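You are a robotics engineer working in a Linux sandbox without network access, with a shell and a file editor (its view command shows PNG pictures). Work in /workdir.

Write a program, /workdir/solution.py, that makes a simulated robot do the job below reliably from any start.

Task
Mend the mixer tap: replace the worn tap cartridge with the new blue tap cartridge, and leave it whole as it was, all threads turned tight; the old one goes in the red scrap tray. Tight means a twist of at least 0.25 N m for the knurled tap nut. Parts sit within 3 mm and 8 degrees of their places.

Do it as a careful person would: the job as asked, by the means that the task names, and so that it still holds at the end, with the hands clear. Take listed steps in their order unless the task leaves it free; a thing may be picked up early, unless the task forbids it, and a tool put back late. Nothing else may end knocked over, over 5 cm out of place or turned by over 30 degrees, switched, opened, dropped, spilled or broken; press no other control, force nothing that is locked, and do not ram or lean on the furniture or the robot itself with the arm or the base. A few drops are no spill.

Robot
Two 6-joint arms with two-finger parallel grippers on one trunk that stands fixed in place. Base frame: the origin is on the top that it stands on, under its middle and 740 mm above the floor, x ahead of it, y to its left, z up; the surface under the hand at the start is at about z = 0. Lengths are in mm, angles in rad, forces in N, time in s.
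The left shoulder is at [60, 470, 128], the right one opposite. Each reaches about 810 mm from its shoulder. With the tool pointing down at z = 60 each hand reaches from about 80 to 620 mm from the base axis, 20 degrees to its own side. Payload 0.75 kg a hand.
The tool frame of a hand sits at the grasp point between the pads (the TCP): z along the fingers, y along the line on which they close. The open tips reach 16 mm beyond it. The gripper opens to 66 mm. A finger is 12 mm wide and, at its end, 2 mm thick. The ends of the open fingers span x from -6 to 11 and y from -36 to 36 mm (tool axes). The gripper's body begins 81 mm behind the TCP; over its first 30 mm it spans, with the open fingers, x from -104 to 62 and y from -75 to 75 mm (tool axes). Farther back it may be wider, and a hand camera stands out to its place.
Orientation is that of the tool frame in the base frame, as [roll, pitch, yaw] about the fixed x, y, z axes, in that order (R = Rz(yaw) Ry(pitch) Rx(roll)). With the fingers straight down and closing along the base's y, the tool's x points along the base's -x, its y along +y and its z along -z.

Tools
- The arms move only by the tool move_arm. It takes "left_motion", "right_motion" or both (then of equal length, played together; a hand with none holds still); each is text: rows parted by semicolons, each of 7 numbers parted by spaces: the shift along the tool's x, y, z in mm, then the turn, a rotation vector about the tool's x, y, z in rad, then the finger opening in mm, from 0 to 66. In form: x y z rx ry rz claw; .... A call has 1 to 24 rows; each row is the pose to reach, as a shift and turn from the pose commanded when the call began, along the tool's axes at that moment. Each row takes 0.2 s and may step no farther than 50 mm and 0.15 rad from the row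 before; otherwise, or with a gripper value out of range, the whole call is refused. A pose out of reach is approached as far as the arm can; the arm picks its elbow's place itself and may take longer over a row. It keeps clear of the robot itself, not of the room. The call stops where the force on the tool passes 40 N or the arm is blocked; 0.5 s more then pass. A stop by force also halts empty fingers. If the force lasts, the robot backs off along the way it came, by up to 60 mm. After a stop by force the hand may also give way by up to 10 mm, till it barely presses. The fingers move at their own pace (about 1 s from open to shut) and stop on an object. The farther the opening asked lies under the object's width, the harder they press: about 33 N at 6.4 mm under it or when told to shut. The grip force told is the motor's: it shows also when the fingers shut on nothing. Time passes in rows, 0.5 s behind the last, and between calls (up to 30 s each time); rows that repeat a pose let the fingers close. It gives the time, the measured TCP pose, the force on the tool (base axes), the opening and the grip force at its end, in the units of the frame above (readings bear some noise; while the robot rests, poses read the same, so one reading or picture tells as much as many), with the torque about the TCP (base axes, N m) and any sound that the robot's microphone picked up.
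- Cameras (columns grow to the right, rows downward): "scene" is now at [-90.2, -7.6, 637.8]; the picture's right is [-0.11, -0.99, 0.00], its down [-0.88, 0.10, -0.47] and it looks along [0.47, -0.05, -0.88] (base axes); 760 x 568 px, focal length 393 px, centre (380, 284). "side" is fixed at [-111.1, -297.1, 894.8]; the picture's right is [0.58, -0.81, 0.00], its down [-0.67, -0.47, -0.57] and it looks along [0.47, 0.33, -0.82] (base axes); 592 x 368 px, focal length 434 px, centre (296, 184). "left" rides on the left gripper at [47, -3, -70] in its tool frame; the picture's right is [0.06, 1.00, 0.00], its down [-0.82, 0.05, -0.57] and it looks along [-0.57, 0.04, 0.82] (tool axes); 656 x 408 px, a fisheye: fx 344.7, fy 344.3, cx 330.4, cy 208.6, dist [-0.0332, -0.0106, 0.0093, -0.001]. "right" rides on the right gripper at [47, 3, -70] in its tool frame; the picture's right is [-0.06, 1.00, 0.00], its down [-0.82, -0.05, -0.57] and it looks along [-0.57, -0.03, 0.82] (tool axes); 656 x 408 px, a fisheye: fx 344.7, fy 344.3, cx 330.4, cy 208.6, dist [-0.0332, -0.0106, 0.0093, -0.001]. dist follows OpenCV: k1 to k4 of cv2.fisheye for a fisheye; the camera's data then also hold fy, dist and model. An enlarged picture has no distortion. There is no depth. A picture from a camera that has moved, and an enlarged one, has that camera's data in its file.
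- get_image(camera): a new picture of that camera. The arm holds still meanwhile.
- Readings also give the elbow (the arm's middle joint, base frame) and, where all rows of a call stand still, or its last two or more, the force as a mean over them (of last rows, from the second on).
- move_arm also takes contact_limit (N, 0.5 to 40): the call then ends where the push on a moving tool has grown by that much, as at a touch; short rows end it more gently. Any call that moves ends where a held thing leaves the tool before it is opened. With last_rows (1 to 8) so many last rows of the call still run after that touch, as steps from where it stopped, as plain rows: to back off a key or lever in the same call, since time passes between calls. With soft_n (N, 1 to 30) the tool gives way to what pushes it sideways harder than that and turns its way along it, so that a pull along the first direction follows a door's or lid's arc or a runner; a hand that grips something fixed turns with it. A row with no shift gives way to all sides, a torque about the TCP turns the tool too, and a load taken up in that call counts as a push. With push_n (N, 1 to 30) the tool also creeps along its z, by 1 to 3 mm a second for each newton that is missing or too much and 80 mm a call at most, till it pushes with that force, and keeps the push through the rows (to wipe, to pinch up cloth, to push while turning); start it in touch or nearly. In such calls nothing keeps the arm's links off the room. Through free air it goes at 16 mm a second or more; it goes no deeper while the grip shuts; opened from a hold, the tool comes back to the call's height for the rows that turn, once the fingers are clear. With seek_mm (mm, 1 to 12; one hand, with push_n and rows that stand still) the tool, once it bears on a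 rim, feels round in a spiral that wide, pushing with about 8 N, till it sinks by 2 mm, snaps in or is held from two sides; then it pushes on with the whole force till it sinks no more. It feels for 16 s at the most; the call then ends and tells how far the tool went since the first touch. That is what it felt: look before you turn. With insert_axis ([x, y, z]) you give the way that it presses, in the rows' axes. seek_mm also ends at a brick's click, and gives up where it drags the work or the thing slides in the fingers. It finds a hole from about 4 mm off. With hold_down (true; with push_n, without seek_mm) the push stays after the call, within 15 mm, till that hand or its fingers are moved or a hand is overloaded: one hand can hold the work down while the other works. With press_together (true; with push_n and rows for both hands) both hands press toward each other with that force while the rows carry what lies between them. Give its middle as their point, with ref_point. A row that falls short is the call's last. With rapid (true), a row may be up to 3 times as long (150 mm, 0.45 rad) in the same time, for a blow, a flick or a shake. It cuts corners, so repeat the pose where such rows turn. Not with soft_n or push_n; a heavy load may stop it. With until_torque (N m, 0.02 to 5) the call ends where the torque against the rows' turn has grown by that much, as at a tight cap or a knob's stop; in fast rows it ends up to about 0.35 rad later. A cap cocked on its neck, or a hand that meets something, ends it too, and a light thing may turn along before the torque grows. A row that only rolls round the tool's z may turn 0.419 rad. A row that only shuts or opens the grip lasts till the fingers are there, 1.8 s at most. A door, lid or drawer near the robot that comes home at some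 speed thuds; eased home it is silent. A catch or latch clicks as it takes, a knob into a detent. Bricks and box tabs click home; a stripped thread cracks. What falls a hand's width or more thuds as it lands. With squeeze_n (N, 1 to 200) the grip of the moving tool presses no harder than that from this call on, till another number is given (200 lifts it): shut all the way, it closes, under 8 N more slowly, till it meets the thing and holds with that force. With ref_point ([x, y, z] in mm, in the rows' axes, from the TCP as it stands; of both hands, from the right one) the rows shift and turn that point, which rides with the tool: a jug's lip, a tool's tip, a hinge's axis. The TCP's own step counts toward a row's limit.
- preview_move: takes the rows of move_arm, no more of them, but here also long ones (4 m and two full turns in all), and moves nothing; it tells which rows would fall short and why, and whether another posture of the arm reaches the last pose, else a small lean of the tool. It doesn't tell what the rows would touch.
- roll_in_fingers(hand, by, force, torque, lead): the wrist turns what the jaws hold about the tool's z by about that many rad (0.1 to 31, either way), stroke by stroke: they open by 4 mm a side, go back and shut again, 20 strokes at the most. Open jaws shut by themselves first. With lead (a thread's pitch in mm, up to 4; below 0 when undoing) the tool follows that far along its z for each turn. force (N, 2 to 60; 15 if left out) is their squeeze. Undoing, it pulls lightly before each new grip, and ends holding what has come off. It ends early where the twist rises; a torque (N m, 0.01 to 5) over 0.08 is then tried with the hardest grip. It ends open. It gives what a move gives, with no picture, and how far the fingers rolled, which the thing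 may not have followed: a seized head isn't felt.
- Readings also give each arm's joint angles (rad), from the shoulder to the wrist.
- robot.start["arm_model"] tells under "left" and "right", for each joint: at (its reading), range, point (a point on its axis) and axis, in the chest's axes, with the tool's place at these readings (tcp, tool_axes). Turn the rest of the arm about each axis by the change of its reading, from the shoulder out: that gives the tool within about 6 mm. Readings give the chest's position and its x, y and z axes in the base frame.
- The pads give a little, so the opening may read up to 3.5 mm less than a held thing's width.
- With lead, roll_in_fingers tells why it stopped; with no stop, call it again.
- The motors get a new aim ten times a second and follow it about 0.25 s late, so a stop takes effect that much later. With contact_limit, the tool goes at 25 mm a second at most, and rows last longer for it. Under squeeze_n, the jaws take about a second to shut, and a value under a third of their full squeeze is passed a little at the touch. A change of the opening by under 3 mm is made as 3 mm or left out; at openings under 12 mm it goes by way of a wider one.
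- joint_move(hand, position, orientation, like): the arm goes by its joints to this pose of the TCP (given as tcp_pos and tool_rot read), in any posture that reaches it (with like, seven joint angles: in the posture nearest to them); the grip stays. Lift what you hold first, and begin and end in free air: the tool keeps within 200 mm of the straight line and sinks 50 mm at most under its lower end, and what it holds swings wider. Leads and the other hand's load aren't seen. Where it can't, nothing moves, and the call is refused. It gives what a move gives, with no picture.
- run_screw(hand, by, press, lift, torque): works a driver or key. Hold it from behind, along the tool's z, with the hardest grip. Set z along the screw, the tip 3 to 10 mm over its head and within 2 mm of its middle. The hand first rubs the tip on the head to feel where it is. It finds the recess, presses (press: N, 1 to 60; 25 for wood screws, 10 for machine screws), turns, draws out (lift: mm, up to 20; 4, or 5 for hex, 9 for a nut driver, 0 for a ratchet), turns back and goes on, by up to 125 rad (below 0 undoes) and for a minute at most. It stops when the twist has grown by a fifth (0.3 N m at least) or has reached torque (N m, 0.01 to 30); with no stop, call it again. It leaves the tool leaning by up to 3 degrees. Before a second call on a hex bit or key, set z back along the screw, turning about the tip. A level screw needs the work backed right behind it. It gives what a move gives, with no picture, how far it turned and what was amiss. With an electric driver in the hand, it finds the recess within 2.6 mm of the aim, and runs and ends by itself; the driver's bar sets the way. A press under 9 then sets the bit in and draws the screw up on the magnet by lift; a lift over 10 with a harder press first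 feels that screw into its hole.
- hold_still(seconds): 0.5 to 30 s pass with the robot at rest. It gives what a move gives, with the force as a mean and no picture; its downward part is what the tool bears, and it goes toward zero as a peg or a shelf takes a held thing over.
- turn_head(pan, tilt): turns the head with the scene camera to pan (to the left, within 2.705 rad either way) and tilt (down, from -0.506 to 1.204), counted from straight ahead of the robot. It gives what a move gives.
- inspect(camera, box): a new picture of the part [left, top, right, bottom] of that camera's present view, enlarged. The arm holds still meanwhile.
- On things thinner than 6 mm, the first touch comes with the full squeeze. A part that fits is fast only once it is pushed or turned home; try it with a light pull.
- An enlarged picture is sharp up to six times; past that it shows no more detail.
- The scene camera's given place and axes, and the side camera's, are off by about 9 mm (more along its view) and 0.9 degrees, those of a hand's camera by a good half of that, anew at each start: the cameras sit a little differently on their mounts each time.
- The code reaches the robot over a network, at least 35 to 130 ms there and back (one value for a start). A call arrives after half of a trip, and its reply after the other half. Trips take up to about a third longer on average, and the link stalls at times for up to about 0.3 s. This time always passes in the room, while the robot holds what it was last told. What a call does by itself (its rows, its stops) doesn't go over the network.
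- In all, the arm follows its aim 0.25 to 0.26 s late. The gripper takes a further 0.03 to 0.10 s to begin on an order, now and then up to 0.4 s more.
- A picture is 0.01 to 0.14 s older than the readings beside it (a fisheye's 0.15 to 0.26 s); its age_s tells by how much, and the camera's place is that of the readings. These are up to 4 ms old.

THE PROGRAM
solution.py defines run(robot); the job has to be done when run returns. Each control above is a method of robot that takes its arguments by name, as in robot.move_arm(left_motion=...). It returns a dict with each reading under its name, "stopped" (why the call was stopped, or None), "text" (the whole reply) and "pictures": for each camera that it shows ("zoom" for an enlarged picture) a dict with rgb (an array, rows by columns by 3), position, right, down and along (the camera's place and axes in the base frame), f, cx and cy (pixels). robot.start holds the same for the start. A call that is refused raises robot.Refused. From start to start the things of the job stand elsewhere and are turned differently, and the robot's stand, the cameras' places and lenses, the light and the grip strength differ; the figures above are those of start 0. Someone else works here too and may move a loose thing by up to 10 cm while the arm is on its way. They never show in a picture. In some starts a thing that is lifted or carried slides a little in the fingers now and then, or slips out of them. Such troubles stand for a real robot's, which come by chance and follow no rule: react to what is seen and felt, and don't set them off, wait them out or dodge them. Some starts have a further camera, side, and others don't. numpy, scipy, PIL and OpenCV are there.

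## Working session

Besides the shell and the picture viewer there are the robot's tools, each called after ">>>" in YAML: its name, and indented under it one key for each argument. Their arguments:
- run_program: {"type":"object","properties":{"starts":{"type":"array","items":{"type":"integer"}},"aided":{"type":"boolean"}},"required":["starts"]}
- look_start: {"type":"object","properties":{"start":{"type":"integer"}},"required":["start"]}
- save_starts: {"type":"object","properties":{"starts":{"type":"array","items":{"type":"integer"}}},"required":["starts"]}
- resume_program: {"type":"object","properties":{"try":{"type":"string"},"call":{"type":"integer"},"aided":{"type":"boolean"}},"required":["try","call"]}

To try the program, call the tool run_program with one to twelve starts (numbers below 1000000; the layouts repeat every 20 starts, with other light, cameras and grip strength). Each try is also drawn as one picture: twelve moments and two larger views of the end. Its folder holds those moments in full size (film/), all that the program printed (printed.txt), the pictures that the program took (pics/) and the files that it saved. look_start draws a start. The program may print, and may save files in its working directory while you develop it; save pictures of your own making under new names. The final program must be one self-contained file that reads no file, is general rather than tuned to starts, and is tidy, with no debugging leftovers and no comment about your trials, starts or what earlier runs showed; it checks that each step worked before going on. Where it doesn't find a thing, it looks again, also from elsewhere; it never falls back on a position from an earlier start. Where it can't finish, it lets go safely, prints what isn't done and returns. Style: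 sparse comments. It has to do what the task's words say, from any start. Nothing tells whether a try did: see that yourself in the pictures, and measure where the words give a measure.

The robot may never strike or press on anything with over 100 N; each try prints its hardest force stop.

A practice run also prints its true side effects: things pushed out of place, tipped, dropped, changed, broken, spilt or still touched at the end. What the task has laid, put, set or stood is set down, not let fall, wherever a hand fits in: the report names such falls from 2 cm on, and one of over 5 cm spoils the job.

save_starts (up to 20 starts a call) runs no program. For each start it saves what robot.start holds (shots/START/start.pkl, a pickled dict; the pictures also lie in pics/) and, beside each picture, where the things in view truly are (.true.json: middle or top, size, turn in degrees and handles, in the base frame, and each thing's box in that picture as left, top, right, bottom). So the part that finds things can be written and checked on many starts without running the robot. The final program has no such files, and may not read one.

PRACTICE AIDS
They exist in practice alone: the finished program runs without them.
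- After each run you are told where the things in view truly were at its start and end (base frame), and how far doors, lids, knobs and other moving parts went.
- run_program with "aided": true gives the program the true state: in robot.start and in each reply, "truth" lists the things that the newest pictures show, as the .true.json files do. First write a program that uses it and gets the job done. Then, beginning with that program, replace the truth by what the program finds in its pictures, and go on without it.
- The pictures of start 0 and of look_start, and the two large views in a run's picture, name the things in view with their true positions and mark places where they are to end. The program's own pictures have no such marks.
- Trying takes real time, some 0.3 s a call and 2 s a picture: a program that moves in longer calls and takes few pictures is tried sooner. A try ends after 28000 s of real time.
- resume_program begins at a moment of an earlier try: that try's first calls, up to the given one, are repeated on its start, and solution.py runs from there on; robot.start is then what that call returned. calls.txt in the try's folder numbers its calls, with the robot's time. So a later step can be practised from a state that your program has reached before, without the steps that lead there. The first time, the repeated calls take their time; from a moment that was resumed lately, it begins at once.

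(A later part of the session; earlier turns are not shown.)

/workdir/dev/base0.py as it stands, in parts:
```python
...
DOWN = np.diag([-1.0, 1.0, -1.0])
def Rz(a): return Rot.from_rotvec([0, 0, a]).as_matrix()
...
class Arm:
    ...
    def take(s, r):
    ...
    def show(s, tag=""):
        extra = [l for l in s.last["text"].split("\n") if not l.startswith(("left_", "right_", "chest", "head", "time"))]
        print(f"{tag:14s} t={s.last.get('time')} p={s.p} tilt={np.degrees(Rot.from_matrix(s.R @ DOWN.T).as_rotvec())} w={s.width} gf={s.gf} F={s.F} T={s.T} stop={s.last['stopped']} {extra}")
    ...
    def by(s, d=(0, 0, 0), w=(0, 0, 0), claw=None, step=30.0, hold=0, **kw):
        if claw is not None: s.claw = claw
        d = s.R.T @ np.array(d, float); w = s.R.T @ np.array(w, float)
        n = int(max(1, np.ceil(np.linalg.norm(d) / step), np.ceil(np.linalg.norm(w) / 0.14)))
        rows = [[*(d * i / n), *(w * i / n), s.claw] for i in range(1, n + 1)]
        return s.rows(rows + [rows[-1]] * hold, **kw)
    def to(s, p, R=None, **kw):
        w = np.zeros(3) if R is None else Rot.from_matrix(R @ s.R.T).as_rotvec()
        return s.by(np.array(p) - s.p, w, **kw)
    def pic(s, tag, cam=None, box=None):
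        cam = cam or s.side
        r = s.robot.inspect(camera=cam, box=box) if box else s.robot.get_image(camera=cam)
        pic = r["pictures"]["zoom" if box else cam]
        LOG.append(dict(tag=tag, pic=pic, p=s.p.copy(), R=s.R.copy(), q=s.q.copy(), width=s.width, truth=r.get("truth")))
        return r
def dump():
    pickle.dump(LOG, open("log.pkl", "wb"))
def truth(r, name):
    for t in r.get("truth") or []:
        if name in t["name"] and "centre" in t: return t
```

View /workdir/pics/m.png

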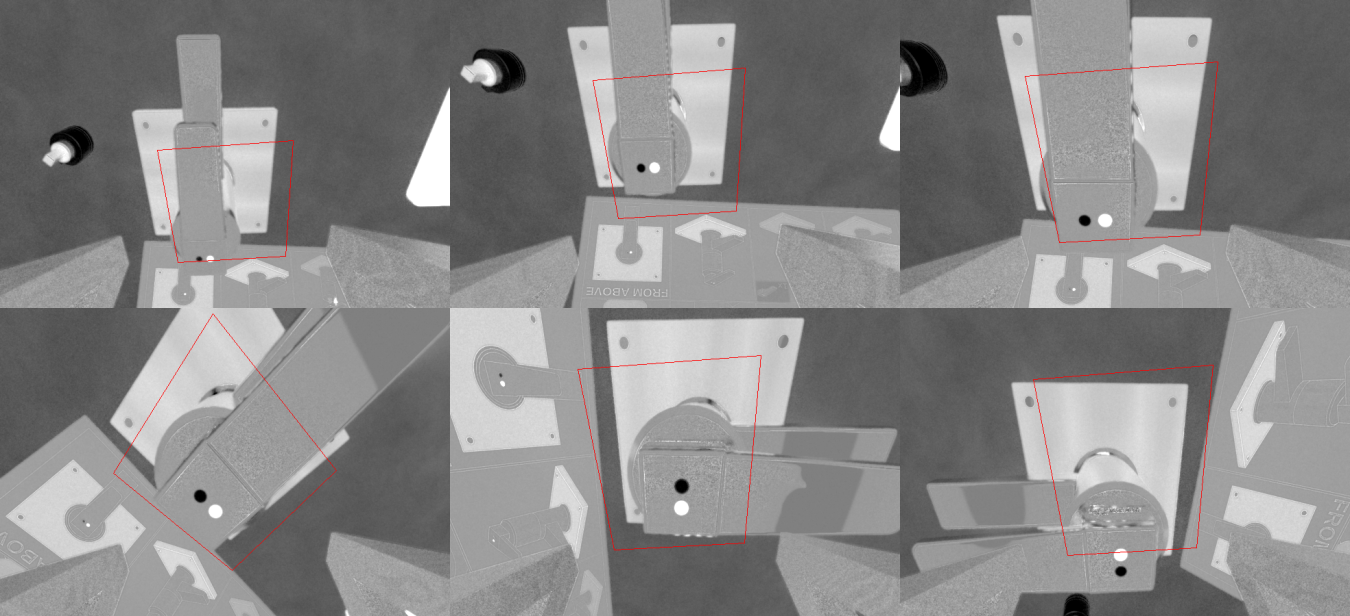

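```bash
cd /workdir; cat > dev/vis0.py <<'EOF'
import numpy as np, cv2
from scipy.spatial.transform import Rotation as Rot
from scipy.optimize import least_squares
from scipy.ndimage import map_coordinates, gaussian_filter, gaussian_filter1d

BOARD = np.array([70.0, 75.0, 20.0]); SCREW = np.array([58.0, 63.0, 20.5])
def pose(R=np.eye(3), p=(0, 0, 0)):
    T = np.eye(4); T[:3, :3] = R; T[:3, 3] = p; return T
def nudge(v): return pose(Rot.from_rotvec(v[3:]).as_matrix(), v[:3])
def apply(T, P): return np.asarray(P, float) @ T[:3, :3].T + T[:3, 3]
inv = np.linalg.inv
class View:
    def __init__(s, pic):
        s.rgb = pic["rgb"].astype(np.float32)
        s.f, s.c = pic["f"], np.array([pic["cx"], pic["cy"]]) - 0.5
        u, _, vt = np.linalg.svd(np.array([pic["right"], pic["down"], pic["along"]], float).T)
        s.T = pose(u @ vt, pic["position"])
        im = cv2.GaussianBlur(s.rgb, (0, 0), 0.8) + 6
        s.rg = (im[..., 0] - im[..., 1]) / (im[..., 0] + im[..., 1])
        s.h, s.w = s.rg.shape
    def pix(s, q): return s.f * q[..., :2] / q[..., 2:] + s.c
    def project(s, P, T=None): return s.pix(apply(inv(s.T if T is None else T), P))
    def ray(s, uv):
        uv = np.asarray(uv, float)
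        return np.concatenate([(uv - s.c) / s.f, np.ones(uv.shape[:-1] + (1,))], -1)
    def on_plane(s, uv, z, T=None):
        T = s.T if T is None else T
        d = s.ray(uv) @ T[:3, :3].T
        return T[:3, 3] + d * (z - T[2, 3]) / d[..., 2:]
    def inside(s, uv, m=2): return (uv[..., 0] > m) & (uv[..., 0] < s.w - 1 - m) & (uv[..., 1] > m) & (uv[..., 1] < s.h - 1 - m)
def sample(im, uv):
    shp = uv.shape[:-1]
    m = uv.reshape(-1, shp[-1], 2).astype(np.float32)
    out = np.concatenate([cv2.remap(im, m[i:i + 30000], None, cv2.INTER_LINEAR, borderMode=cv2.BORDER_REPLICATE) for i in range(0, len(m), 30000)])
    return out.reshape(shp + im.shape[2:])
def board_outline(eye, n=40, B=None, top=None):
    B = BOARD if B is None else B
    P, D, N = [], [], []
    t = np.linspace(-0.94, 0.94, n)
    for k in (0, 1):
        for sg in (-1, 1):
            p = np.zeros((n, 3)); p[:, k] = sg * B[k]; p[:, 1 - k] = t * B[1 - k]
            p[:, 2] = 0.5 if sg * eye[k] > B[k] else B[2] - 1
            nn = np.zeros((n, 3)); nn[:, k] = sg
            P.append(p); N.append(nn); D.append(np.cross(nn, [0, 0, 1]))
    return np.vstack(P), np.vstack(D), np.vstack(N)
def normals(v, T, P, D, N):
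    uv = v.project(P, T)
    d = v.project(P + D, T) - uv
    n = np.stack([d[:, 1], -d[:, 0]], 1); n /= np.linalg.norm(n, axis=1, keepdims=True)
    n *= np.sign(((v.project(P + N, T) - uv) * n).sum(1))[:, None]
    return uv, n
def board_coarse(v, T, span=10):
    P, D, N = board_outline(T[:3, 3], 16)
    g = np.median(v.rg[: v.h // 2]); 
    lo = np.percentile(v.rg, 12); 
    wood = cv2.GaussianBlur(((v.rg > lo + 0.17) & (v.rg < lo + 0.36)).astype(np.float32), (0, 0), 2.5)
    mat = cv2.GaussianBlur((v.rg < lo + 0.06).astype(np.float32), (0, 0), 2.5)
    a = np.radians(np.arange(-span, span + .01, 0.8)); b = np.radians(np.arange(-6, 6.1, 2))
    W = Rot.from_rotvec(np.stack(np.meshgrid(a, a, b), -1).reshape(-1, 3)).as_matrix()
    Rc = W @ T[:3, :3]
    best = (-1, None)
    for dz in (-12, 0, 12):
        eye = T[:3, 3] + [0, 0, dz]
        ui = v.pix((P - 4 * N - eye) @ Rc); uo = v.pix((P + 4 * N - eye) @ Rc)
        sc = (sample(wood, ui) * sample(mat, uo) * v.inside(uo)).mean(1)
        k = sc.argmax()
        if sc[k] > best[0]: best = (sc[k], pose(Rc[k], eye))
    return best
def board_edges(v, T, reach, B=None):
    P, D, N = board_outline(T[:3, 3], 40, B)
    uv, n = normals(v, T, P, D, N)
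    lo = np.percentile(v.rg, 12)
    s = np.arange(-reach - 4, reach + 4.01, 0.5)
    pr = sample(v.rg, uv[:, None] + s[None, :, None] * n[:, None])
    inn, out = pr[:, :-16 + 2][:, 1:-1], pr[:, 16 - 2:][:, 1:-1]
    inn, out = pr[:, 2:-14], pr[:, 14:-2]
    good = (inn > lo + 0.16) & (inn < lo + 0.38) & (out < lo + 0.07)
    gr = (pr[:, 6:-10] - pr[:, 10:-6]) * good
    k = gr.argmax(1); s0 = s[8:-8][k]
    ok = (gr.max(1) > 0.05) & v.inside(uv + s0[:, None] * n, 5)
    t = np.arange(-3.5, 3.51, 0.5)
    tang = np.stack([-n[:, 1], n[:, 0]], 1)
    col = sum(sample(v.rgb, uv[:, None] + (s0[:, None] + t)[..., None] * n[:, None] + j * tang[:, None]) for j in (-1, 0, 1)) / 3
    d = col[..., 0] - col[..., 1]
    a, b = d[:, :2].mean(1, keepdims=True), d[:, -2:].mean(1, keepdims=True)
    w = (d - b) / np.maximum(a - b, 1e-3)
    s1 = s0 + w[:, 2:-2].sum(1) * 0.5 - 2.75
    return P[ok], (uv + s1[:, None] * n)[ok], n[ok], np.where(ok)[0] // 40
def board_screws(v, T, S=None):
    S = SCREW if S is None else S
    P, U = [], []
    g = np.stack(np.meshgrid(np.arange(-8, 8.01, .25), np.arange(-8, 8.01, .25), [0.0]), -1)[:, :, 0]
    r = np.linalg.norm(g, axis=-1)
    for sx in (-1, 1):
        for sy in (-1, 1):
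            c = S * [sx, sy, 1]
            uv = v.project(c + g, T)
            if not v.inside(uv).all(): continue
            col = sample(v.rgb, uv) + 6
            q = (col[..., 0] - col[..., 2]) / (col[..., 0] + col[..., 2])
            ring = q[(r > 6.5) & (r < 8)]; core = np.median(q[r < 1.5])
            if ring.std() > 0.03 or np.median(ring) - core < 0.1: continue
            m = np.clip(2 * (np.median(ring) - q) / (np.median(ring) - core) - 0.5, 0, 1) * (r < 6.5)
            P.append(c); U.append(v.project(c + (g * m[..., None]).sum((0, 1)) / m.sum(), T))
    return np.array(P).reshape(-1, 3), np.array(U).reshape(-1, 2)
def fit_board(v, T0, coarse=True, dbg=None):
    T = T0
    if coarse: sc, T = board_coarse(v, T0)
    for reach in (12, 6, 3, 2):
        P, U, n, side = board_edges(v, T, reach)
        PS, US = board_screws(v, T) if reach < 4 else (np.zeros((0, 3)), np.zeros((0, 2)))
        def res(x):
            Tx = T @ nudge(x)
            return np.r_[((v.project(P, Tx) - U) * n).sum(1), 0 * (v.project(PS, Tx) - US).ravel(), (Tx[:3, 3] - T0[:3, 3]) / 100]
        o = least_squares(res, np.zeros(6), loss="soft_l1", f_scale=0.3, x_scale=[1, 1, 1, .003, .003, .003])
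        T = T @ nudge(o.x)
    r = o.fun[:len(P)]
    if dbg is not None: dbg.update(P=P, U=U, n=n, side=side, PS=PS, US=US, r=r)
    return T, len(P), np.median(abs(r))
EOF
cat > dev/t1.py <<'EOF'
import sys,pickle,time; sys.path.insert(0,'dev')
from vis0 import *; from mont import mont
np.set_printoptions(precision=2,suppress=True,linewidth=200)
L=pickle.load(open('runs/003_start1/log.pkl','rb'))
S={e['tag']:e for e in L}
tap=pose(p=[300,-100,0.])
ims=[]; obs=[]
for t in ['az','b0z','b1z','b2z','b3z','b4z','b5z']:
    v=View(S[t]['pic']); d={}; t0=time.time()
    T0=inv(tap)@v.T
    T,n,e=fit_board(v,T0,dbg=d)
    print(t,n,np.bincount(d['side']),round(e,2),T[:3,3]-T0[:3,3],np.degrees(Rot.from_matrix(T[:3,:3]@T0[:3,:3].T).as_rotvec()),round(time.time()-t0,2))
    print('   screws',v.on_plane(d['US'],20.5,T)[:,:2].round(1).tolist())
    dots=[]
    im=v.rgb+10
    for q in ((im[...,0]-im[...,2])/(im[...,0]+im[...,2]), v.rg):
        pass
    pr=v.project([[0,0,188]],T)[0]; yy,xx=np.mgrid[:v.h,:v.w]; near=(xx-pr[0])**2+(yy-pr[1])**2<50**2
    for m in (v.rg>0.3,(im[...,2]-im[...,0])/(im[...,0]+im[...,2])>0.2):
        m=m&near; dots.append([xx[m].mean(),yy[m].mean()])
    print('   dots',v.on_plane(dots,188,T)[:,:2].round(1).tolist())
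    obs.append((v,T,d,np.array(dots)))
pickle.dump(obs,open('dev/obs1.pkl','wb'))
# joint fit of the geometry, with hy = 75
def res(x):
    hx,sx,sy,sz,dz,dx,dy=x[:7]; out=[]
    for i,(v,T,d,dots) in enumerate(obs):
        Tx=T@nudge(x[7+6*i:13+6*i]); P=d['P'].copy(); P[:,0]*=hx/70
        out+= [((v.project(P,Tx)-d['U'])*d['n']).sum(1), 3*(v.project(d['PS']/SCREW*[sx,sy,sz],Tx)-d['US']).ravel(), 3*(v.project([[dx,dy,dz],[dx,-dy,dz]],Tx)-dots).ravel()]
    return np.concatenate(out)
o=least_squares(res,np.r_[70,58,63,20.5,188,0,4,np.zeros(6*len(obs))],loss='soft_l1',f_scale=.3,x_scale='jac')
print(o.x[:7],np.median(abs(o.fun)))
for i,(v,T,d,dots) in enumerate(obs):
    Tx=T@nudge(o.x[7+6*i:13+6*i]); print(o.x[7+6*i:10+6*i],np.degrees(o.x[10+6*i:13+6*i]), Tx[:3,3], (inv(tap)@v.T)[:3,3])
EOF
python3 dev/t1.py
```

```text
az 122 [28 14 40 40] 0.1 [-5.21  6.49 -5.65] [ 1.64 -6.12  2.87] 0.08
   screws [[-58.7, -62.9], [-58.7, 62.9], [57.4, -62.9], [57.6, 63.1]]
   dots [[0.2, 3.2], [0.1, -4.9]]
b0z 125 [24 21 40 40] 0.06 [-1.84  8.98 -4.83] [ 0.77 -5.84  2.52] 0.07
   screws [[-58.1, -63.0], [-58.1, 63.0], [58.1, -62.9], [57.8, 63.0]]
   dots [[0.9, 4.2], [1.0, -3.9]]
b1z 110 [21  9 40 40] 0.04 [-1.82  7.44 -4.87] [ 0.66 -6.08  3.59] 0.07
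   screws [[-58.1, -63.0], [-58.0, 63.0], [57.9, 63.0]]
   dots [[1.3, 4.1], [1.4, -4.1]]
b2z 72 [ 6 12 27 27] 0.05 [-1.17 12.79 -3.87] [ 0.96 -5.91  3.49] 0.08
   screws [[57.9, -62.9]]
   dots [[1.0, 5.0], [1.0, -3.2]]
b3z 101 [17 40 40  4] 0.07 [-4.23 15.15 -1.44] [ 1.33 -5.58  3.7 ] 0.07
   screws [[-58.2, -63.0], [57.9, -63.0]]
   dots [[0.1, 4.4], [0.2, -3.7]]
b4z 70 [15 18  0 37] 0.06 [-6.79  4.58 -3.4 ] [ 0.36 -6.17  3.57] 0.07
   screws [[57.9, 62.9]]
   dots [[0.0, 3.2], [0.0, -4.9]]
b5z 100 [18 40  2 40] 0.06 [-10.33   5.24  -0.37] [ 0.19 -5.61  3.61] 0.07
   screws [[-58.1, 62.9], [57.8, 62.9]]
   dots [[0.0, 3.1], [0.1, -5.0]]
[ 69.96  58.09  63.08  19.86 189.29   0.53   4.03] 0.07331601017838965
[1.71 2.02 1.01] [ 0.33 -0.23 -0.13] [-111.5    11.65  363.47] [-108.5    3.5  368.5]
[-0.48 -0.07 -0.  ] [-0.01  0.05  0.06] [-50.3   13.6  366.02] [-48.4   5.1 370.9]
[-0.19 -0.29 -0.07] [-0.06  0.03  0.02] [-49.28  10.35 294.09] [-47.2   3.1 299.1]
[-0.67 -0.74 -0.37] [-0.16  0.09  0.09] [-36.35 -19.56 296.68] [-35.1 -31.3 300.7]
[-0.73 -0.07  0.15] [0.01 0.1  0.09] [ -7.49 -30.81 299.67] [ -4.  -46.  301.2]
[1.46 0.46 0.25] [ 0.1  -0.2  -0.22] [-37.2   41.12 296.82] [-31.8  35.9 300. ]
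[ 0.94 -0.56 -0.14] [-0.1  -0.15 -0.1 ] [ -8.08  54.29 301.52] [  1.3  48.5 302. ]
```

```bash
cd /workdir; cat dev/base0.py dev/vis0.py > dev/lib0.py; cat > dev/e2.py <<'EOF'
BOX = [110, 0, 550, 240]
def run(robot):
    a = Arm(robot, "right")
    pickle.dump(robot.start["arm_model"], open("model.pkl", "wb"))
    tap = np.array(truth(robot.start, "dome")["centre"]); tap[2] = 0
    a.to(tap + [-20, 0, 310], DOWN); a.to(tap + [-20, 0, 310], DOWN); a.show("go")
    a.pic("fz", box=[170, 80, 490, 280])
    for c in (40, 16, 66):
        a.by(claw=c); a.pic(f"fz{c}", box=[170, 80, 490, 280])
    for k, y in enumerate((0, 0.5, 1.0, 1.5, 0.75, 0, -0.5, -1.0, -1.5, -2.2, -3.0, -1.5, 0)):
        a.to(tap + [-20, 0, 310], Rz(y) @ DOWN); a.show("yaw")
        a.pic(f"y{k}", box=BOX)
    cmd = a.p.copy()
    for k, (d, step) in enumerate([([0, 0, -70], 24), ([0, 0, 70], 24), ([0, 0, -70], 10), ([0, 0, 70], 10), ([0, 0, -70], 40), ([0, 0, 10], 10), ([10, 0, 0], 10), ([-10, 0, 0], 10), ([0, 10, 0], 10), ([0, -10, 0], 10), ([0, 0, -10], 10)]):
        cmd += d
        a.by(d, step=step); print(d, step, "meas-cmd", a.p - cmd, end=" ")
        a.take(robot.hold_still(seconds=1.0)); print("after hold", a.p - cmd)
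        a.pic(f"m{k}", box=BOX)
    for k, (p, y) in enumerate([([-60, -130, 240], 0), ([-60, -130, 150], 0.5), ([-60, -130, 110], 0.5), ([-60, -220, 130], 1.0), ([50, -180, 130], 1.57), ([50, -180, 250], 1.57), ([-120, 0, 260], 0), ([-60, 110, 250], -0.3), ([-60, 120, 140], -0.6), ([-60, 120, 260], 0), ([0, 0, 260], 0)]):
        a.to(tap + p, Rz(y) @ DOWN); a.to(tap + p, Rz(y) @ DOWN); a.show("far")
        a.pic(f"p{k}", box=[60, 0, 600, 300])
    dump()
EOF
cat dev/lib0.py dev/e2.py > solution.py
```

```text
(no output)
```

>>> run_program:
  starts: [8,11,18]
  aided: true

```text
start 8: the program ran to its end; ended at 83 s after 101 calls; force stops 0; side effects: none; picture: runs/004_start8/film.png
truly, at the start (base frame, mm): blue tap cartridge middle [232.0, -306.0, 40.0], turned -105.0 degrees; chrome dome middle [250.0, -50.0, 131.0], turned -90.0 degrees; mixer lever middle [216.0, -50.0, 178.0], turned -90.0 degrees; red scrap tray top [220.0, 280.0, 4.0], turned -90.0 degrees; mixer tap leaflet middle [511.0, -173.0, 133.0], turned -95.0 degrees; red scrap tray middle [220.0, 280.0, 13.0], turned -90.0 degrees
truly, at the end (base frame, mm): blue tap cartridge middle [232.0, -306.0, 40.0], turned -105.0 degrees; chrome dome middle [250.0, -50.0, 131.0], turned -90.0 degrees; mixer lever middle [216.0, -50.0, 178.0], turned -90.0 degrees; red scrap tray top [220.0, 280.0, 4.0], turned -90.0 degrees; red scrap tray middle [220.0, 280.0, 13.0], turned -90.0 degrees; mixer tap leaflet middle [511.0, -173.0, 133.0], turned -95.0 degrees
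 about the tool's z of: [2.269, -3.665]", 'stops so far: 2']
far            t=63.8 p=[ 189.9 -180.7  108.6] tilt=[-0.09 -0.02 28.68] w=65.9 gf=0.0 F=[-1.3 -0.9  1.4] T=[-0.09  0.12 -0.05] stop=None ["right joints allow a turn about the tool's z of: [2.269, -3.665]", 'stops so far: 2']
far            t=66.0 p=[ 189.6 -271.   130.5] tilt=[ 0.03 -0.26 57.5 ] w=65.9 gf=0.0 F=[ 3.3  4.2 -0.4] T=[ 0.14 -0.09  0.02] stop=None ["right joints allow a turn about the tool's z of: [2.967, -2.967]", 'stops so far: 2']
far            t=68.4 p=[ 299.6 -230.4  129.8] tilt=[ 0.07  0.07 89.99] w=65.9 gf=0.1 F=[-3.9 -2.8 -1.6] T=[ 0.01  0.05 -0.01] stop=None ["right joints allow a turn about the tool's z of: [3.84, -2.269]", 'stops so far: 2']
far            t=70.8 p=[ 300.7 -229.9  249.9] tilt=[ 0.03  0.21 89.7 ] w=65.9 gf=0.0 F=[ 0.5  1.4 -1.6] T=[0.05 0.01 0.01] stop=None ["right joints allow a turn about the tool's z of: [3.84, -2.269]", 'stops so far: 2']
far            t=74.8 p=[128.  -49.2 260.4] tilt=[ 0.02 -0.23  0.21] w=65.9 gf=0.1 F=[-2.5 -6.  -3.3] T=[ 0.16 -0.05 -0.03] stop=None ["right joints allow a turn about the tool's z of: [1.571, -4.363]", 'stops so far: 2']
far            t=77.1 p=[172.3  29.  251.8] tilt=[ -0.05   0.35 -12.07] w=65.9 gf=0.2 F=[0.7 1.5 1.3] T=[-0.18  0.09  0.01] stop=None ['right hand out of reach, approached as far as the arm can: row 1 (row 1: joint 5 at its end (1 is at the shoulder); short by 18.0 mm and 0.035 rad)', "right joints allow a turn about the tool's z of: [1.396, -4.538]", 'stops so far: 2']
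far            t=79.5 p=[191.1  70.3 136.3] tilt=[ -0.4   -0.18 -34.53] w=65.9 gf=0.1 F=[ -2.8 -10.3  -2.5] T=[ 0.09 -0.12  0.02] stop=None ["right joints allow a turn about the tool's z of: [1.047, -4.887]", 'stops so far: 2']
far            t=81.4 p=[190.8  69.4 172.6] tilt=[  0.23   0.07 -24.96] w=65.9 gf=0.0 F=[-0.6 -3.3  0.6] T=[ 0.12 -0.05 -0.03] stop=None ['right hand out of reach, approached as far as the arm can: row 1 (row 1: the arm is stretched; short by 23.0 mm and 0.087 rad)', "right joints allow a turn about the tool's z of: [1.222, -4.712]", 'stops so far: 2']
far            t=83.2 p=[203.8  41.8 174.4] tilt=[ -2.19   0.36 -18.71] w=65.9 gf=0.0 F=[ 1.2  5.9 -1.8] T=[ 0.01 -0.03  0.01] stop=None ['right hand out of reach, approached as far as the arm can: row 1 (row 1: the arm would meet the other arm; short by 27.0 mm and 0.07 rad)', "right joints allow a turn about the tool's z of: [1.396, -4.538]", 'stops so far: 2']

start 11: the program ran to its end; ended at 89 s after 101 calls; force stops 1, the hardest at 40 N; side effects: none; picture: runs/004_start11/film.png
truly, at the start (base frame, mm): blue tap cartridge middle [324.0, -282.0, 40.0], turned 14.0 degrees; chrome dome middle [250.0, -50.0, 131.0], turned -90.0 degrees; mixer lever middle [216.0, -50.0, 178.0], turned -90.0 degrees; red scrap tray top [220.0, 280.0, 4.0], turned -90.0 degrees; mixer tap leaflet middle [529.0, 25.0, 133.0], turned -83.0 degrees; red scrap tray middle [220.0, 280.0, 13.0], turned -90.0 degrees
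truly, at the end (base frame, mm): blue tap cartridge middle [324.0, -282.0, 40.0], turned 14.0 degrees; chrome dome middle [250.0, -50.0, 131.0], turned -90.0 degrees; mixer lever middle [216.0, -50.0, 178.0], turned -90.0 degrees; red scrap tray top [220.0, 280.0, 4.0], turned -90.0 degrees; red scrap tray middle [220.0, 280.0, 13.0], turned -90.0 degrees; mixer tap leaflet middle [529.0, 25.0, 133.0], turned -83.0 degrees
.17  0.04 -0.01] stop=None ["right joints allow a turn about the tool's z of: [2.269, -3.665]", 'stops so far: 1, the hardest at 40 N']
far            t=70.2 p=[ 188.5 -272.1  128. ] tilt=[-0.22  0.36 57.27] w=66.0 gf=0.1 F=[ 1.3  2.9 -1.6] T=[ 0.07 -0.01  0.  ] stop=None ["right joints allow a turn about the tool's z of: [2.967, -2.967]", 'stops so far: 1, the hardest at 40 N']
far            t=72.8 p=[ 300.2 -229.4  130.5] tilt=[ 0.16 -0.02 89.99] w=66.0 gf=0.2 F=[-4.4 -3.  -1.5] T=[ 0.04 -0.06  0.01] stop=None ["right joints allow a turn about the tool's z of: [3.84, -2.269]", 'stops so far: 1, the hardest at 40 N']
far            t=75.3 p=[ 302.1 -230.4  251.4] tilt=[-0.11  0.25 89.99] w=66.0 gf=0.1 F=[ 0.8  0.8 -2.5] T=[ 0.1  -0.1  -0.03] stop=None ["right joints allow a turn about the tool's z of: [3.84, -2.269]", 'stops so far: 1, the hardest at 40 N']
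far            t=79.5 p=[128.8 -49.3 261.5] tilt=[ 0.21 -0.4  -0.09] w=66.0 gf=0.0 F=[-0.7 -3.9 -2. ] T=[ 0.06 -0.06 -0.01] stop=None ["right joints allow a turn about the tool's z of: [1.571, -4.363]", 'stops so far: 1, the hardest at 40 N']
far            t=82.1 p=[172.7  28.  252.9] tilt=[ -0.22  -0.09 -12.81] w=66.0 gf=0.0 F=[-1.6 -2.9  1.4] T=[ 0.19 -0.2  -0.15] stop=None ['right hand out of reach, approached as far as the arm can: row 1 (row 1: the arm is stretched; short by 18.0 mm and 0.035 rad)', "right joints allow a turn about the tool's z of: [1.396, -4.538]", 'stops so far: 1, the hardest at 40 N']
far            t=84.6 p=[190.7  70.5 138.8] tilt=[ -0.09  -0.21 -34.81] w=66.0 gf=0.1 F=[-1.5 -7.5 -1.2] T=[-0.13  0.08  0.02] stop=None ["right joints allow a turn about the tool's z of: [1.047, -4.887]", 'stops so far: 1, the hardest at 40 N']
far            t=86.7 p=[189.7  70.  172.4] tilt=[  0.34   0.04 -24.61] w=66.0 gf=0.2 F=[-1.9 -3.2 -0.8] T=[ 0.19 -0.08 -0.05] stop=None ['right hand out of reach, approached as far as the arm can: row 1 (row 1: the arm is stretched; short by 19.0 mm and 0.105 rad)', "right joints allow a turn about the tool's z of: [1.222, -4.712]", 'stops so far: 1, the hardest at 40 N']
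far            t=88.8 p=[211.1  34.  188.6] tilt=[ -0.85   0.01 -17.11] w=66.0 gf=0.1 F=[ 4.4 14.3  3.5] T=[-0.18  0.03  0.  ] stop=None ['right hand out of reach, approached as far as the arm can: row 1 (row 1: the arm would meet the other arm; short by 30.0 mm and 0.07 rad)', "right joints allow a turn about the tool's z of: [1.396, -4.538]", 'stops so far: 1, the hardest at 40 N']

start 18: the program ran to its end; ended at 83 s after 101 calls; force stops 1, the hardest at 40 N; side effects: none; picture: runs/004_start18/film.png
truly, at the start (base frame, mm): blue tap cartridge middle [243.0, -249.0, 40.0], turned 22.0 degrees; chrome dome middle [250.0, -50.0, 131.0], turned -90.0 degrees; mixer lever middle [216.0, -50.0, 178.0], turned -90.0 degrees; red scrap tray top [220.0, 280.0, 4.0], turned -90.0 degrees; red scrap tray middle [220.0, 280.0, 13.0], turned -90.0 degrees; mixer tap leaflet middle [548.0, -74.0, 133.0], turned -87.0 degrees
truly, at the end (base frame, mm): blue tap cartridge middle [243.0, -249.0, 40.0], turned 22.0 degrees; chrome dome middle [250.0, -50.0, 131.0], turned -90.0 degrees; mixer lever middle [216.0, -50.0, 178.0], turned -90.0 degrees; red scrap tray top [220.0, 280.0, 4.0], turned -90.0 degrees; red scrap tray middle [220.0, 280.0, 13.0], turned -90.0 degrees; mixer tap leaflet middle [548.0, -74.0, 133.0], turned -87.0 degrees
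[-0.12  0.06 -0.01] stop=None ["right joints allow a turn about the tool's z of: [2.269, -3.665]", 'stops so far: 1, the hardest at 40 N']
far            t=65.3 p=[ 191.4 -271.7  129.1] tilt=[ 0.08  0.05 57.73] w=65.7 gf=0.1 F=[ 3.   4.6 -0.8] T=[ 0.1  -0.11  0.03] stop=None ["right joints allow a turn about the tool's z of: [2.967, -2.967]", 'stops so far: 1, the hardest at 40 N']
far            t=67.7 p=[ 299.5 -230.2  130. ] tilt=[ 0.07  0.25 90.22] w=65.7 gf=0.2 F=[-3.9 -3.1 -0.4] T=[-0.13  0.08  0.  ] stop=None ["right joints allow a turn about the tool's z of: [3.84, -2.269]", 'stops so far: 1, the hardest at 40 N']
far            t=70.1 p=[ 301.5 -230.5  251.4] tilt=[-0.25 -0.07 89.93] w=65.7 gf=0.0 F=[ 0.  -0.6 -2.7] T=[ 0.17 -0.06  0.02] stop=None ["right joints allow a turn about the tool's z of: [3.84, -2.269]", 'stops so far: 1, the hardest at 40 N']
far            t=73.9 p=[128.7 -48.8 264.6] tilt=[ 0.72 -0.23 -0.2 ] w=65.7 gf=0.0 F=[-0.3 -1.   1. ] T=[ 0.01 -0.03  0.05] stop=None ["right joints allow a turn about the tool's z of: [1.571, -4.363]", 'stops so far: 1, the hardest at 40 N']
far            t=76.4 p=[174.1  29.8 249.2] tilt=[ -0.24   0.2  -14.41] w=65.7 gf=0.0 F=[-1.1 -1.9  2.2] T=[ 0.31 -0.28 -0.29] stop=None ['right hand out of reach, approached as far as the arm can: row 1 (row 1: the arm is stretched; short by 17.0 mm and 0.017 rad)', "right joints allow a turn about the tool's z of: [1.396, -4.538]", 'stops so far: 1, the hardest at 40 N']
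far            t=78.8 p=[189.   71.7 134.1] tilt=[ -0.55  -0.08 -34.01] w=65.7 gf=0.0 F=[2.1 9.8 1.9] T=[-0.09  0.04  0.02] stop=None ["right joints allow a turn about the tool's z of: [1.047, -4.887]", 'stops so far: 1, the hardest at 40 N']
far            t=80.8 p=[189.5  66.5 167.3] tilt=[ -1.41   0.2  -25.3 ] w=65.7 gf=0.1 F=[-0.2 -0.4 -4.8] T=[ 0.13  0.29 -0.2 ] stop=None ['right hand out of reach, approached as far as the arm can: row 1 (row 1: the arm is stretched; short by 20.0 mm and 0.105 rad)', "right joints allow a turn about the tool's z of: [1.222, -4.712]", 'stops so far: 1, the hardest at 40 N']
far            t=82.6 p=[209.4  34.  189.9] tilt=[ -0.61   0.03 -17.28] w=65.7 gf=0.1 F=[ 3.4 11.2  3. ] T=[-0.12  0.05  0.03] stop=None ['right hand out of reach, approached as far as the arm can: row 1 (row 1: the arm would meet the other arm; short by 29.0 mm and 0.07 rad)', "right joints allow a turn about the tool's z of: [1.396, -4.538]", 'stops so far: 1, the hardest at 40 N']
```

```bash
cd /workdir; sed 's/"right joints allow[^"]*"//' runs/005_start11/printed.txt 2>/dev/null | head -0; ls runs; sed 's/"right joints allow[^"]*"//; s/ w=.* F=/ F=/' runs/004_start11/printed.txt | cut -c1-330 | sed -n '1,28p'; grep -h "meas-cmd" runs/004_start8/printed.txt;  sed 's/"right joints allow[^"]*"//; s/ w=.* F=/ F=/' runs/004_start8/printed.txt | cut -c1-300 | sed -n '10,14p'
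```

```text
002_start0
003_start1
004_start11
004_start18
004_start8
go             t=2.6 p=[247.8 -57.9 313.8] tilt=[ 0.69 -0.83 -4.33] F=[  6.8 -13.4   9.3] T=[ 2.    0.3  -0.61] stop=None []
yaw            t=7.9 p=[245.6 -57.1 313.8] tilt=[ 0.64 -0.71 -4.04] F=[  8.3 -17.4   8.5] T=[ 2.57  0.37 -0.92] stop=None []
yaw            t=9.3 p=[243.3 -56.1 309.3] tilt=[-0.09 -0.    5.71] F=[-0.4 -2.5 -4.1] T=[ 0.13 -0.04  0.  ] stop=stopped in row 4 (left hand): the force on the tool passed its limit at 40 N (the readings are from after the stop); the commanded pose is now the measured one [, 'stops so far: 1, the hardest at 40 N', 'stopped in r
yaw            t=11.5 p=[233.7 -51.8 315.5] tilt=[ 0.39 -1.21 55.21] F=[3.4 7.5 9.4] T=[ 0.29 -0.09 -0.11] stop=None [, 'stops so far: 1, the hardest at 40 N']
yaw            t=13.0 p=[226.4 -51.2 314.6] tilt=[ 0.1  -0.25 86.61] F=[-1.5 -3.3 -2.3] T=[ 0.14 -0.11 -0.03] stop=None [, 'stops so far: 1, the hardest at 40 N']
yaw            t=15.4 p=[200.7 -39.9 310.9] tilt=[ 0.83  0.68 53.09] F=[-8.5  1.2  0.4] T=[-0.07 -0.92  0.92] stop=None [, 'stops so far: 1, the hardest at 40 N']
yaw            t=17.6 p=[258.5 -63.7 306.4] tilt=[-0.95 -0.61 -9.44] F=[3.  4.9 4.5] T=[0.03 0.   0.06] stop=None [, 'stops so far: 1, the hardest at 40 N']
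yaw            t=19.0 p=[234.3 -53.1 307.4] tilt=[ -0.65  -0.07 -29.89] F=[-0.1 -3.2 -1.3] T=[ 0.18  0.03 -0.03] stop=None [, 'stops so far: 1, the hardest at 40 N']
yaw            t=20.7 p=[225.8 -47.5 310. ] tilt=[  0.39   0.27 -56.13] F=[-2.3 -5.5 -4.7] T=[ 0.15 -0.1  -0.01] stop=None [, 'stops so far: 1, the hardest at 40 N']
yaw            t=22.3 p=[228.8 -50.  312.8] tilt=[  0.47   0.17 -85.98] F=[-3.2 -7.9 -6.3] T=[ 0.12 -0.08 -0.04] stop=None [, 'stops so far: 1, the hardest at 40 N']
yaw            t=23.8 p=[229.6 -51.2 312.3] tilt=[   0.33   -0.22 -107.29] F=[-3.3 -8.6 -7.6] T=[ 0.17 -0.03  0.02] stop=None ['right hand out of reach, approached as far as the arm can: row 4 (row 4: joint 6 at its end (1 is at the shoulder); short by 2.0 mm and 0.192 rad)', , 'stops so far: 1, the hardest at 40 N']
yaw            t=24.8 p=[230.4 -51.6 312.3] tilt=[   0.29   -0.17 -107.41] F=[-1.1 -1.1 -2.3] T=[0.03 0.05 0.03] stop=None ['right hand out of reach, approached as far as the arm can: row 1 (row 1: joint 6 at its end (1 is at the shoulder); short by 1.0 mm and 0.122 rad)', , 'stops so far: 1, the hardest at 40 N']
yaw            t=26.1 p=[231.4 -49.9 310.1] tilt=[ -0.11  -0.07 -86.72] F=[-1.4 -4.5 -2.3] T=[-0.01  0.   -0.06] stop=None [, 'stops so far: 1, the hardest at 40 N']
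yaw            t=29.1 p=[251.9 -58.7 308.7] tilt=[-0.35 -0.5  -6.22] F=[8.7 0.1 7.6] T=[ 0.86  0.47 -0.53] stop=None [, 'stops so far: 1, the hardest at 40 N']
[0, 0, -70] 24 meas-cmd [-22.   11.4  -6.4] after hold [-22.2  11.   -6.4]
[0, 0, 70] 24 meas-cmd [-23.8   7.5   0.8] after hold [-23.5   7.6   1.4]
[0, 0, -70] 10 meas-cmd [-21.9  11.1  -5.7] after hold [-21.9  10.9  -5.6]
[0, 0, 70] 10 meas-cmd [-23.6   6.4   0.5] after hold [-23.5   6.4   0.8]
[0, 0, -70] 40 meas-cmd [-22.4   8.9  -7.9] after hold [-22.5   8.8  -8.1]
[0, 0, 10] 10 meas-cmd [-23.2   7.1 -10.2] after hold [-23.3   6.7  -8.3]
[10, 0, 0] 10 meas-cmd [-24.2   4.9  -0.9] after hold [-24.1   5.1  -0.5]
[-10, 0, 0] 10 meas-cmd [-21.9   7.6  -1.9] after hold [-21.9   7.5  -2. ]
[0, 10, 0] 10 meas-cmd [-22.4   4.4   0.4] after hold [-22.1   4.7   1.1]
[0, -10, 0] 10 meas-cmd [-22.2  10.3  -6.7] after hold [-22.2   9.9  -6.5]
[0, 0, -10] 10 meas-cmd [-22.2  10.   -6.1] after hold [-22.2   9.9  -6.3]
far            t=63.5 p=[ 189.7 -181.4  241. ] tilt=[ 0.38 -0.   -0.09] F=[2.3 3.2 1.6] T=[-0.05  0.03 -0.04] stop=None [, 'stops so far: 1, the hardest at 40 N']
far            t=65.9 p=[ 191.1 -180.1  148.9] tilt=[ 0.16 -0.26 28.57] F=[ 0.3 -0.4  3.4] T=[-0.16  0.05 -0.02] stop=None [, 'stops so far: 1, the hardest at 40 N']
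far            t=67.8 p=[ 189.5 -179.   109.3] tilt=[-0.02 -0.01 28.91] F=[0.4 0.6 2.3] T=[-0.17  0.04 -0.01] stop=None [, 'stops so far: 1, the hardest at 40 N']
[0, 0, -70] 24 meas-cmd [-3.1  3.4  0.2] after hold [-3.4  3.3  0.2]
[0, 0, 70] 24 meas-cmd [-4.2 -1.   1.3] after hold [-4.2 -0.9  1.8]
[0, 0, -70] 10 meas-cmd [-3.1  3.   0.6] after hold [-3.2  2.9  0.7]
[0, 0, 70] 10 meas-cmd [-5.  -1.1  8.7] after hold [-5.  -1.   8.8]
[0, 0, -70] 40 meas-cmd [-3.6  1.1  1.1] after hold [-3.7  1.   0.3]
[0, 0, 10] 10 meas-cmd [-4.5 -0.5 -1.3] after hold [-4.3 -0.4  0.3]
[10, 0, 0] 10 meas-cmd [-6.6 -1.8  7.9] after hold [-6.5 -1.7  8.1]
[-10, 0, 0] 10 meas-cmd [-5.3  0.6  4.6] after hold [-5.4  0.5  4.4]
[0, 10, 0] 10 meas-cmd [-5.2 -2.3  8. ] after hold [-5.2 -2.   8.2]
[0, -10, 0] 10 meas-cmd [-6.6  3.3  0.6] after hold [-6.1  2.8  0.5]
[0, 0, -10] 10 meas-cmd [-5.7  2.8  0.7] after hold [-5.7  2.6  0.9]
yaw            t=20.6 p=[231.9 -50.4 308.2] tilt=[ -0.38  -0.08 -86.09] F=[-1.7 -3.7 -3.4] T=[ 0.15 -0.12 -0.01] stop=None [, 'stops so far: 2']
yaw            t=22.1 p=[231.2 -50.1 309.4] tilt=[  -0.17   -0.43 -105.29] F=[-0.8 -1.9 -1.8] T=[0.02 0.03 0.11] stop=None ['right hand out of reach, approached as far as the arm can: row 4 (row 4: joint 6 at its end (1 is at the shoulder); short by 2.0 mm and 0.192 rad)', , 'stops so far: 2']
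yaw            t=22.9 p=[231.2 -50.1 309.5] tilt=[   0.01   -0.46 -105.29] F=[1.6 1.7 0.4] T=[-0.06  0.1   0.13] stop=None ['right hand out of reach, approached as far as the arm can: row 1 (row 1: joint 6 at its end (1 is at the shoulder); short by 1.0 mm and 0.122 rad)', , 'stops so far: 2']
yaw            t=24.2 p=[231.5 -49.1 306.4] tilt=[ -0.25  -0.11 -88.73] F=[1.2 3.8 0.1] T=[ 0.11 -0.03  0.  ] stop=None [, 'stops so far: 2']
yaw            t=27.2 p=[234.1 -52.6 309.5] tilt=[-0.2   0.12 -1.29] F=[ 0.9 -1.1 -6.3] T=[-0.15  0.19 -0.13] stop=None [, 'stops so far: 2']
```

```bash
cd /workdir; cat > dev/t2.py <<'EOF'
import sys,pickle,time; sys.path.insert(0,'dev')
from vis0 import *; from mont import mont
np.set_printoptions(precision=2,suppress=True,linewidth=200)
def twists(m,q):
    T=pose(p=[0,0,128.]); out=[]
    for i in (0,1,3,4,5,6):
        a=np.array(m['axis'][i]); a/=np.linalg.norm(a); p=np.array(m['point'][i])
        out.append((apply(T,p),T[:3,:3]@a))
        R=Rot.from_rotvec(a*(q[i]-m['at'][i])).as_matrix(); T=T@pose(R,p-R@p)
    return out, T@pose(np.array(m['tool_axes']).T,m['tcp'])
def warp(tw,d):
    E=np.eye(4)
    for (p,a),x in zip(tw,d):
        R=Rot.from_rotvec(a*x).as_matrix(); E=E@pose(R,p-R@p)
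    return E
if __name__=="__main__":
  allo={}
  for run in ['004_start8','004_start11','004_start18']:
    L=pickle.load(open(f'runs/{run}/log.pkl','rb')); m=pickle.load(open(f'runs/{run}/model.pkl','rb'))['right']
    tap=pose(p=[250,-50,0.]); obs=[]
    for e in L:
        if e['tag'].startswith('f'): continue
        v=View(e['pic']); d={}; T0=inv(tap)@v.T
        try: T,n,r=fit_board(v,T0,dbg=d)
        except Exception as ex: continue
        if n<70 or r>0.15 or np.bincount(d['side'],minlength=4).min()<4: continue
        obs.append(dict(tag=e['tag'],T=tap@T,C=v.T,q=e['q'],tool=pose(e['R'],e['p']),v=v,d=d))
    def res(x,raw=False):
        out=[]
        for o in obs:
            tw,_=twists(m,o['q'])
            Tp=warp(tw,x[:6])@o['C']@nudge(x[6:12])
            Tt=o['T']
            # error at the tool
            X=inv(o['C'])@o['tool']
            A=Tp@X; B=Tt@X
            out.append(np.r_[B[:3,3]-A[:3,3],np.degrees(Rot.from_matrix(B[:3,:3]@A[:3,:3].T).as_rotvec())*3])
        if raw: return np.array(out)/[1,1,1,3,3,3]
        return np.r_[np.concatenate(out),x[:6]/0.05,x[6:9]/3,x[9:12]/0.005]
    o=least_squares(res,np.zeros(12),loss='soft_l1',x_scale='jac')
    print(run,'dq deg',np.degrees(o.x[:6]),'cam',o.x[6:9],np.degrees(o.x[9:12]))
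    r=res(o.x,True)
    if run=='004_start8' or run=='004_start11':
        for ob,rr in zip(obs,r): print('  ',ob['tag'],rr, 'fk err',(twists(m,ob['q'])[1][:3,3]-ob['tool'][:3,3]).round(1))
    print('rms',np.sqrt((r**2).mean(0)))
    allo[run]=obs
  pickle.dump(allo,open('dev/obs2.pkl','wb'))
EOF
python3 dev/t2.py
```

```text
004_start8 dq deg [-0.52 -1.23  0.49  3.48 -1.29  4.32] cam [ 1.79 -7.57  0.05] [-0.12 -0.2  -0.11]
   y0 [ 0.73  1.02 -0.6  -0.06  0.04 -0.07] fk err [-0.4  0.1  0.6]
   y1 [-1.11  1.65 -0.1  -0.15 -0.12 -0.09] fk err [0.3 0.1 0.1]
   y2 [-0.37  3.12 -0.21 -0.41  0.26 -0.75] fk err [-0.1  0.2  0.2]
   y3 [ 2.02 -2.45 -0.78  0.55 -0.52  5.68] fk err [ 0.   0.2 -0.4]
   y4 [ 0.89 -0.54 -0.18 -0.12 -0.08  1.15] fk err [-0.1  0.2 -0.2]
   y5 [ 0.22 -0.67 -0.28  0.01 -0.44  0.67] fk err [ 0.2 -0.1  0.1]
   y6 [-0.99  1.15  0.03  0.08  0.15  1.66] fk err [-0.3  0.3 -0.1]
   y7 [ 3.61 -2.72  0.71  0.3   0.53  0.13] fk err [ 0.2 -0.2  0.2]
   y8 [-2.58 -0.12 -2.4  -0.04 -0.55  0.58] fk err [-0.1 -0.   0.9]
   y9 [ 0.37 -0.22 -0.7  -0.01  0.18 -0.13] fk err [-0.9 -0.3  0.5]
   y10 [ 0.04 -0.92 -0.68  0.1   0.11 -0.11] fk err [-0.8  0.   0.4]
   y11 [-2.36 -0.77 -0.93  0.11 -0.17 -1.  ] fk err [-0.   0.  -0.1]
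   y12 [ 0.71  0.09 -0.18  0.07  0.29 -1.13] fk err [-0.1  0.1  0.5]
   m0 [ 0.21  0.11  0.97  0.01  0.03 -0.02] fk err [-0.3 -0.2  0.3]
   m1 [ 0.01  0.85 -0.29 -0.11 -0.05 -0.04] fk err [-0.   0.1 -0.2]
   m2 [ 0.77  0.31  0.83 -0.1   0.11 -0.04] fk err [-0.4  0.4  0.4]
   m3 [-0.57  0.23 -0.31  0.01 -0.06 -0.09] fk err [-0.3  0.1  0.3]
   m4 [ 0.25 -0.43  0.77  0.07 -0.01 -0.02] fk err [ 0.  -0.2  0.1]
   m5 [-0.15  0.12  0.69 -0.03 -0.03 -0.03] fk err [ 0.3  0.3 -0.2]
   m6 [ 1.16  0.8   0.59 -0.2   0.15 -0.02] fk err [ 0.1 -0.1  0.3]
   m7 [-0.06 -0.5   0.72  0.08 -0.01 -0.03] fk err [ 0.6 -0.2 -0.1]
   m8 [ 0.04 -0.93  0.35  0.17 -0.03 -0.02] fk err [0.2 0.3 0. ]
   m9 [-0.05 -0.6   0.67  0.1  -0.04 -0.01] fk err [ 0.2 -0.2  0.3]
   m10 [-0.51 -0.16  0.85  0.   -0.11  0.  ] fk err [-0.   0.3  0.4]
   p0 [-0.65 -0.76  5.13  0.07  0.33  0.12] fk err [-0.3 -0.   0.3]
   p5 [ 0.65 -6.37 -4.41  1.06  0.36  0.13] fk err [-0.   0.1 -0.3]
   p6 [-4.92  2.5  -1.64 -0.32 -1.23 -0.11] fk err [-0.1  0.2 -0.4]
   p7 [-2.81  2.24  0.32 -0.05 -0.22 -0.29] fk err [ 0.1 -0.  -0.5]
rms [1.57 1.75 1.5  0.27 0.34 1.2 ]
004_start11 dq deg [ 0.49  0.33  0.11 -1.87 -0.   -1.31] cam [ 1.24  4.06 -0.39] [0.53 0.35 0.16]
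   y0 [ 0.45  0.35  0.03 -0.08  0.08 -0.12] fk err [-0.5 -0.   0.2]
   y1 [-12.68   5.29  -1.2    0.03   0.18   2.53] fk err [-0.1 -0.2 -0.5]
   y2 [-0.15 -0.54  0.2  -0.37  0.22 -0.13] fk err [ 0.1 -0.3  0.3]
   y3 [ 1.91 -0.37  0.22  0.08  0.1  -0.43] fk err [ 0.2  0.  -0.5]
   y4 [-0.02  0.17 -0.16 -0.12  0.03 -0.07] fk err [-0.4  0.1 -0.1]
   y5 [-1.12 -0.2   1.46  0.09  0.19  0.4 ] fk err [-0.4  0.2 -0.2]
   y6 [ 0.56 -0.93 -0.36  0.1   0.1   0.11] fk err [-0.1  0.2 -0.4]
   y7 [ 1.87 -2.03 -3.32  0.09  0.43  0.11] fk err [-0.4  0.2 -0.6]
   y8 [-1.4   1.11 -0.63 -0.2  -0.27  0.13] fk err [-0.   0.1 -0.5]
   y9 [-1.03  1.71 -0.84 -0.3  -0.19 -0.12] fk err [-0.4 -0.  -0. ]
   y10 [-1.72  1.32 -0.62 -0.25 -0.25 -0.09] fk err [-0.4  0.1  0.3]
   y11 [ 0.26 -0.56 -0.53 -0.17  0.15 -0.49] fk err [ 0.2 -0.2 -0.2]
   y12 [-0.36 -0.2  -0.19  0.01  0.08 -0.38] fk err [ 0.  -0.1  0.4]
   m0 [ 0.57 -0.06  0.74  0.16  0.12  0.07] fk err [-0.1  0.1  0.3]
   m1 [ 0.57 -0.58 -0.12  0.02  0.1  -0.08] fk err [-0.2  0.  -0.4]
   m2 [ 0.38  0.96  0.87 -0.11  0.02  0.04] fk err [-0.4  0.1  0.1]
   m3 [-0.07 -0.76  0.04  0.11  0.01 -0.07] fk err [-0.5  0.4 -0.1]
   m4 [0.78 0.15 0.79 0.09 0.12 0.09] fk err [-0.7 -0.  -0.1]
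   m5 [ 0.82 -0.3   0.79  0.12  0.15  0.06] fk err [-0.6  0.3 -0.3]
   m6 [ 0.13  0.95  0.7  -0.11 -0.    0.05] fk err [-0.2  0.4  0.2]
   m7 [ 0.67 -0.94  0.73  0.25  0.09  0.05] fk err [ 0.1  0.  -0.4]
   m8 [ 0.34  0.22  0.94  0.06 -0.03  0.03] fk err [-0.3 -0.1  0. ]
   m9 [0.73 0.34 0.77 0.07 0.11 0.07] fk err [-0.5  0.2 -0. ]
   m10 [0.26 0.47 1.13 0.03 0.06 0.05] fk err [-0.6 -0.  -0.1]
   p0 [ 1.11 -2.7  -0.12  0.6   0.07  0.27] fk err [ 0.5 -0.2  0.2]
   p4 [-2.33 -0.2   0.21 -0.06 -0.72 -0.01] fk err [-0.1  0.  -0.4]
   p5 [-4.14 -3.82 -5.57  0.69 -0.73 -0.01] fk err [-0.2  0.2 -0.2]
   p6 [-3.38  0.96 -1.27 -0.07 -0.79  0.06] fk err [-0.4  0.3  0.1]
   p7 [-5.2   0.68 -2.42 -0.44 -0.92 -0.19] fk err [-0.   0.   0.5]
   p10 [-0.01  1.46  0.52 -0.23  0.03 -0.09] fk err [ 0.3 -0.1 -0. ]
rms [2.84 1.52 1.44 0.23 0.32 0.5 ]
004_start18 dq deg [ 0.2   0.89  0.2  -1.72  0.18 -0.69] cam [ 0.21 12.84 -6.04] [0.08 0.37 0.17]
rms [2.56 1.74 2.11 0.52 0.44 0.63]
```

```bash
cd /workdir; cat > dev/t3.py <<'EOF'
import sys,pickle,time; sys.path.insert(0,'dev')
from vis0 import *; from mont import mont
np.set_printoptions(precision=2,suppress=True,linewidth=200)
L=pickle.load(open('runs/003_start1/log.pkl','rb')); S={e['tag']:e for e in L}
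e=S['c66z']; v=View(e['pic']); X=inv(pose(e['R'],e['p']))@v.T
print(X)
def on_y(v,uv,y):
    d=v.ray(uv)@X[:3,:3].T; return X[:3,3]+d*(y-X[1,3])/d[...,1:2]
print('left',on_y(v,np.array([[101,253],[118.5,314],[0,645],[58,355.],[0,333]]),-33+1.1))
print('right',on_y(v,np.array([[559,227],[547.5,291],[655,533],[608,327.]]),33+1.1))
# outer edge from two openings
e2=S['c14z']; v2=View(e2['pic'])
def plane(v,a,b): n=np.cross(v.ray(a),v.ray(b))@X[:3,:3].T; return n/np.linalg.norm(n)
n1=plane(v,[93,254],[0,280]); n2=plane(v2,[270,244],[0,352]); d=np.cross(n1,n2); print(d/np.linalg.norm(d))
n1=plane(v,[568,227],[655,238]); n2=plane(v2,[385,237],[655,317]); d=np.cross(n1,n2); print(d/np.linalg.norm(d))
EOF
python3 dev/t3.py
```

```text
[[ -0.06  -0.82  -0.57  47.88]
 [  1.    -0.05  -0.03   3.73]
 [ -0.    -0.58   0.82 -69.42]
 [  0.     0.     0.     1.  ]]
left [[ 14.44 -31.9   16.1 ]
 [  4.3  -31.9   16.03]
 [ -5.41 -31.9  -34.64]
 [ 10.04 -31.9   -5.35]
 [ 18.47 -31.9  -14.57]]
right [[ 15.5   34.1   13.2 ]
 [  5.45  34.1   13.66]
 [ -1.76  34.1  -27.06]
 [ 11.12  34.1   -7.36]]
[ 0.2  -0.36 -0.91]
[-0.26 -0.22  0.94]
```

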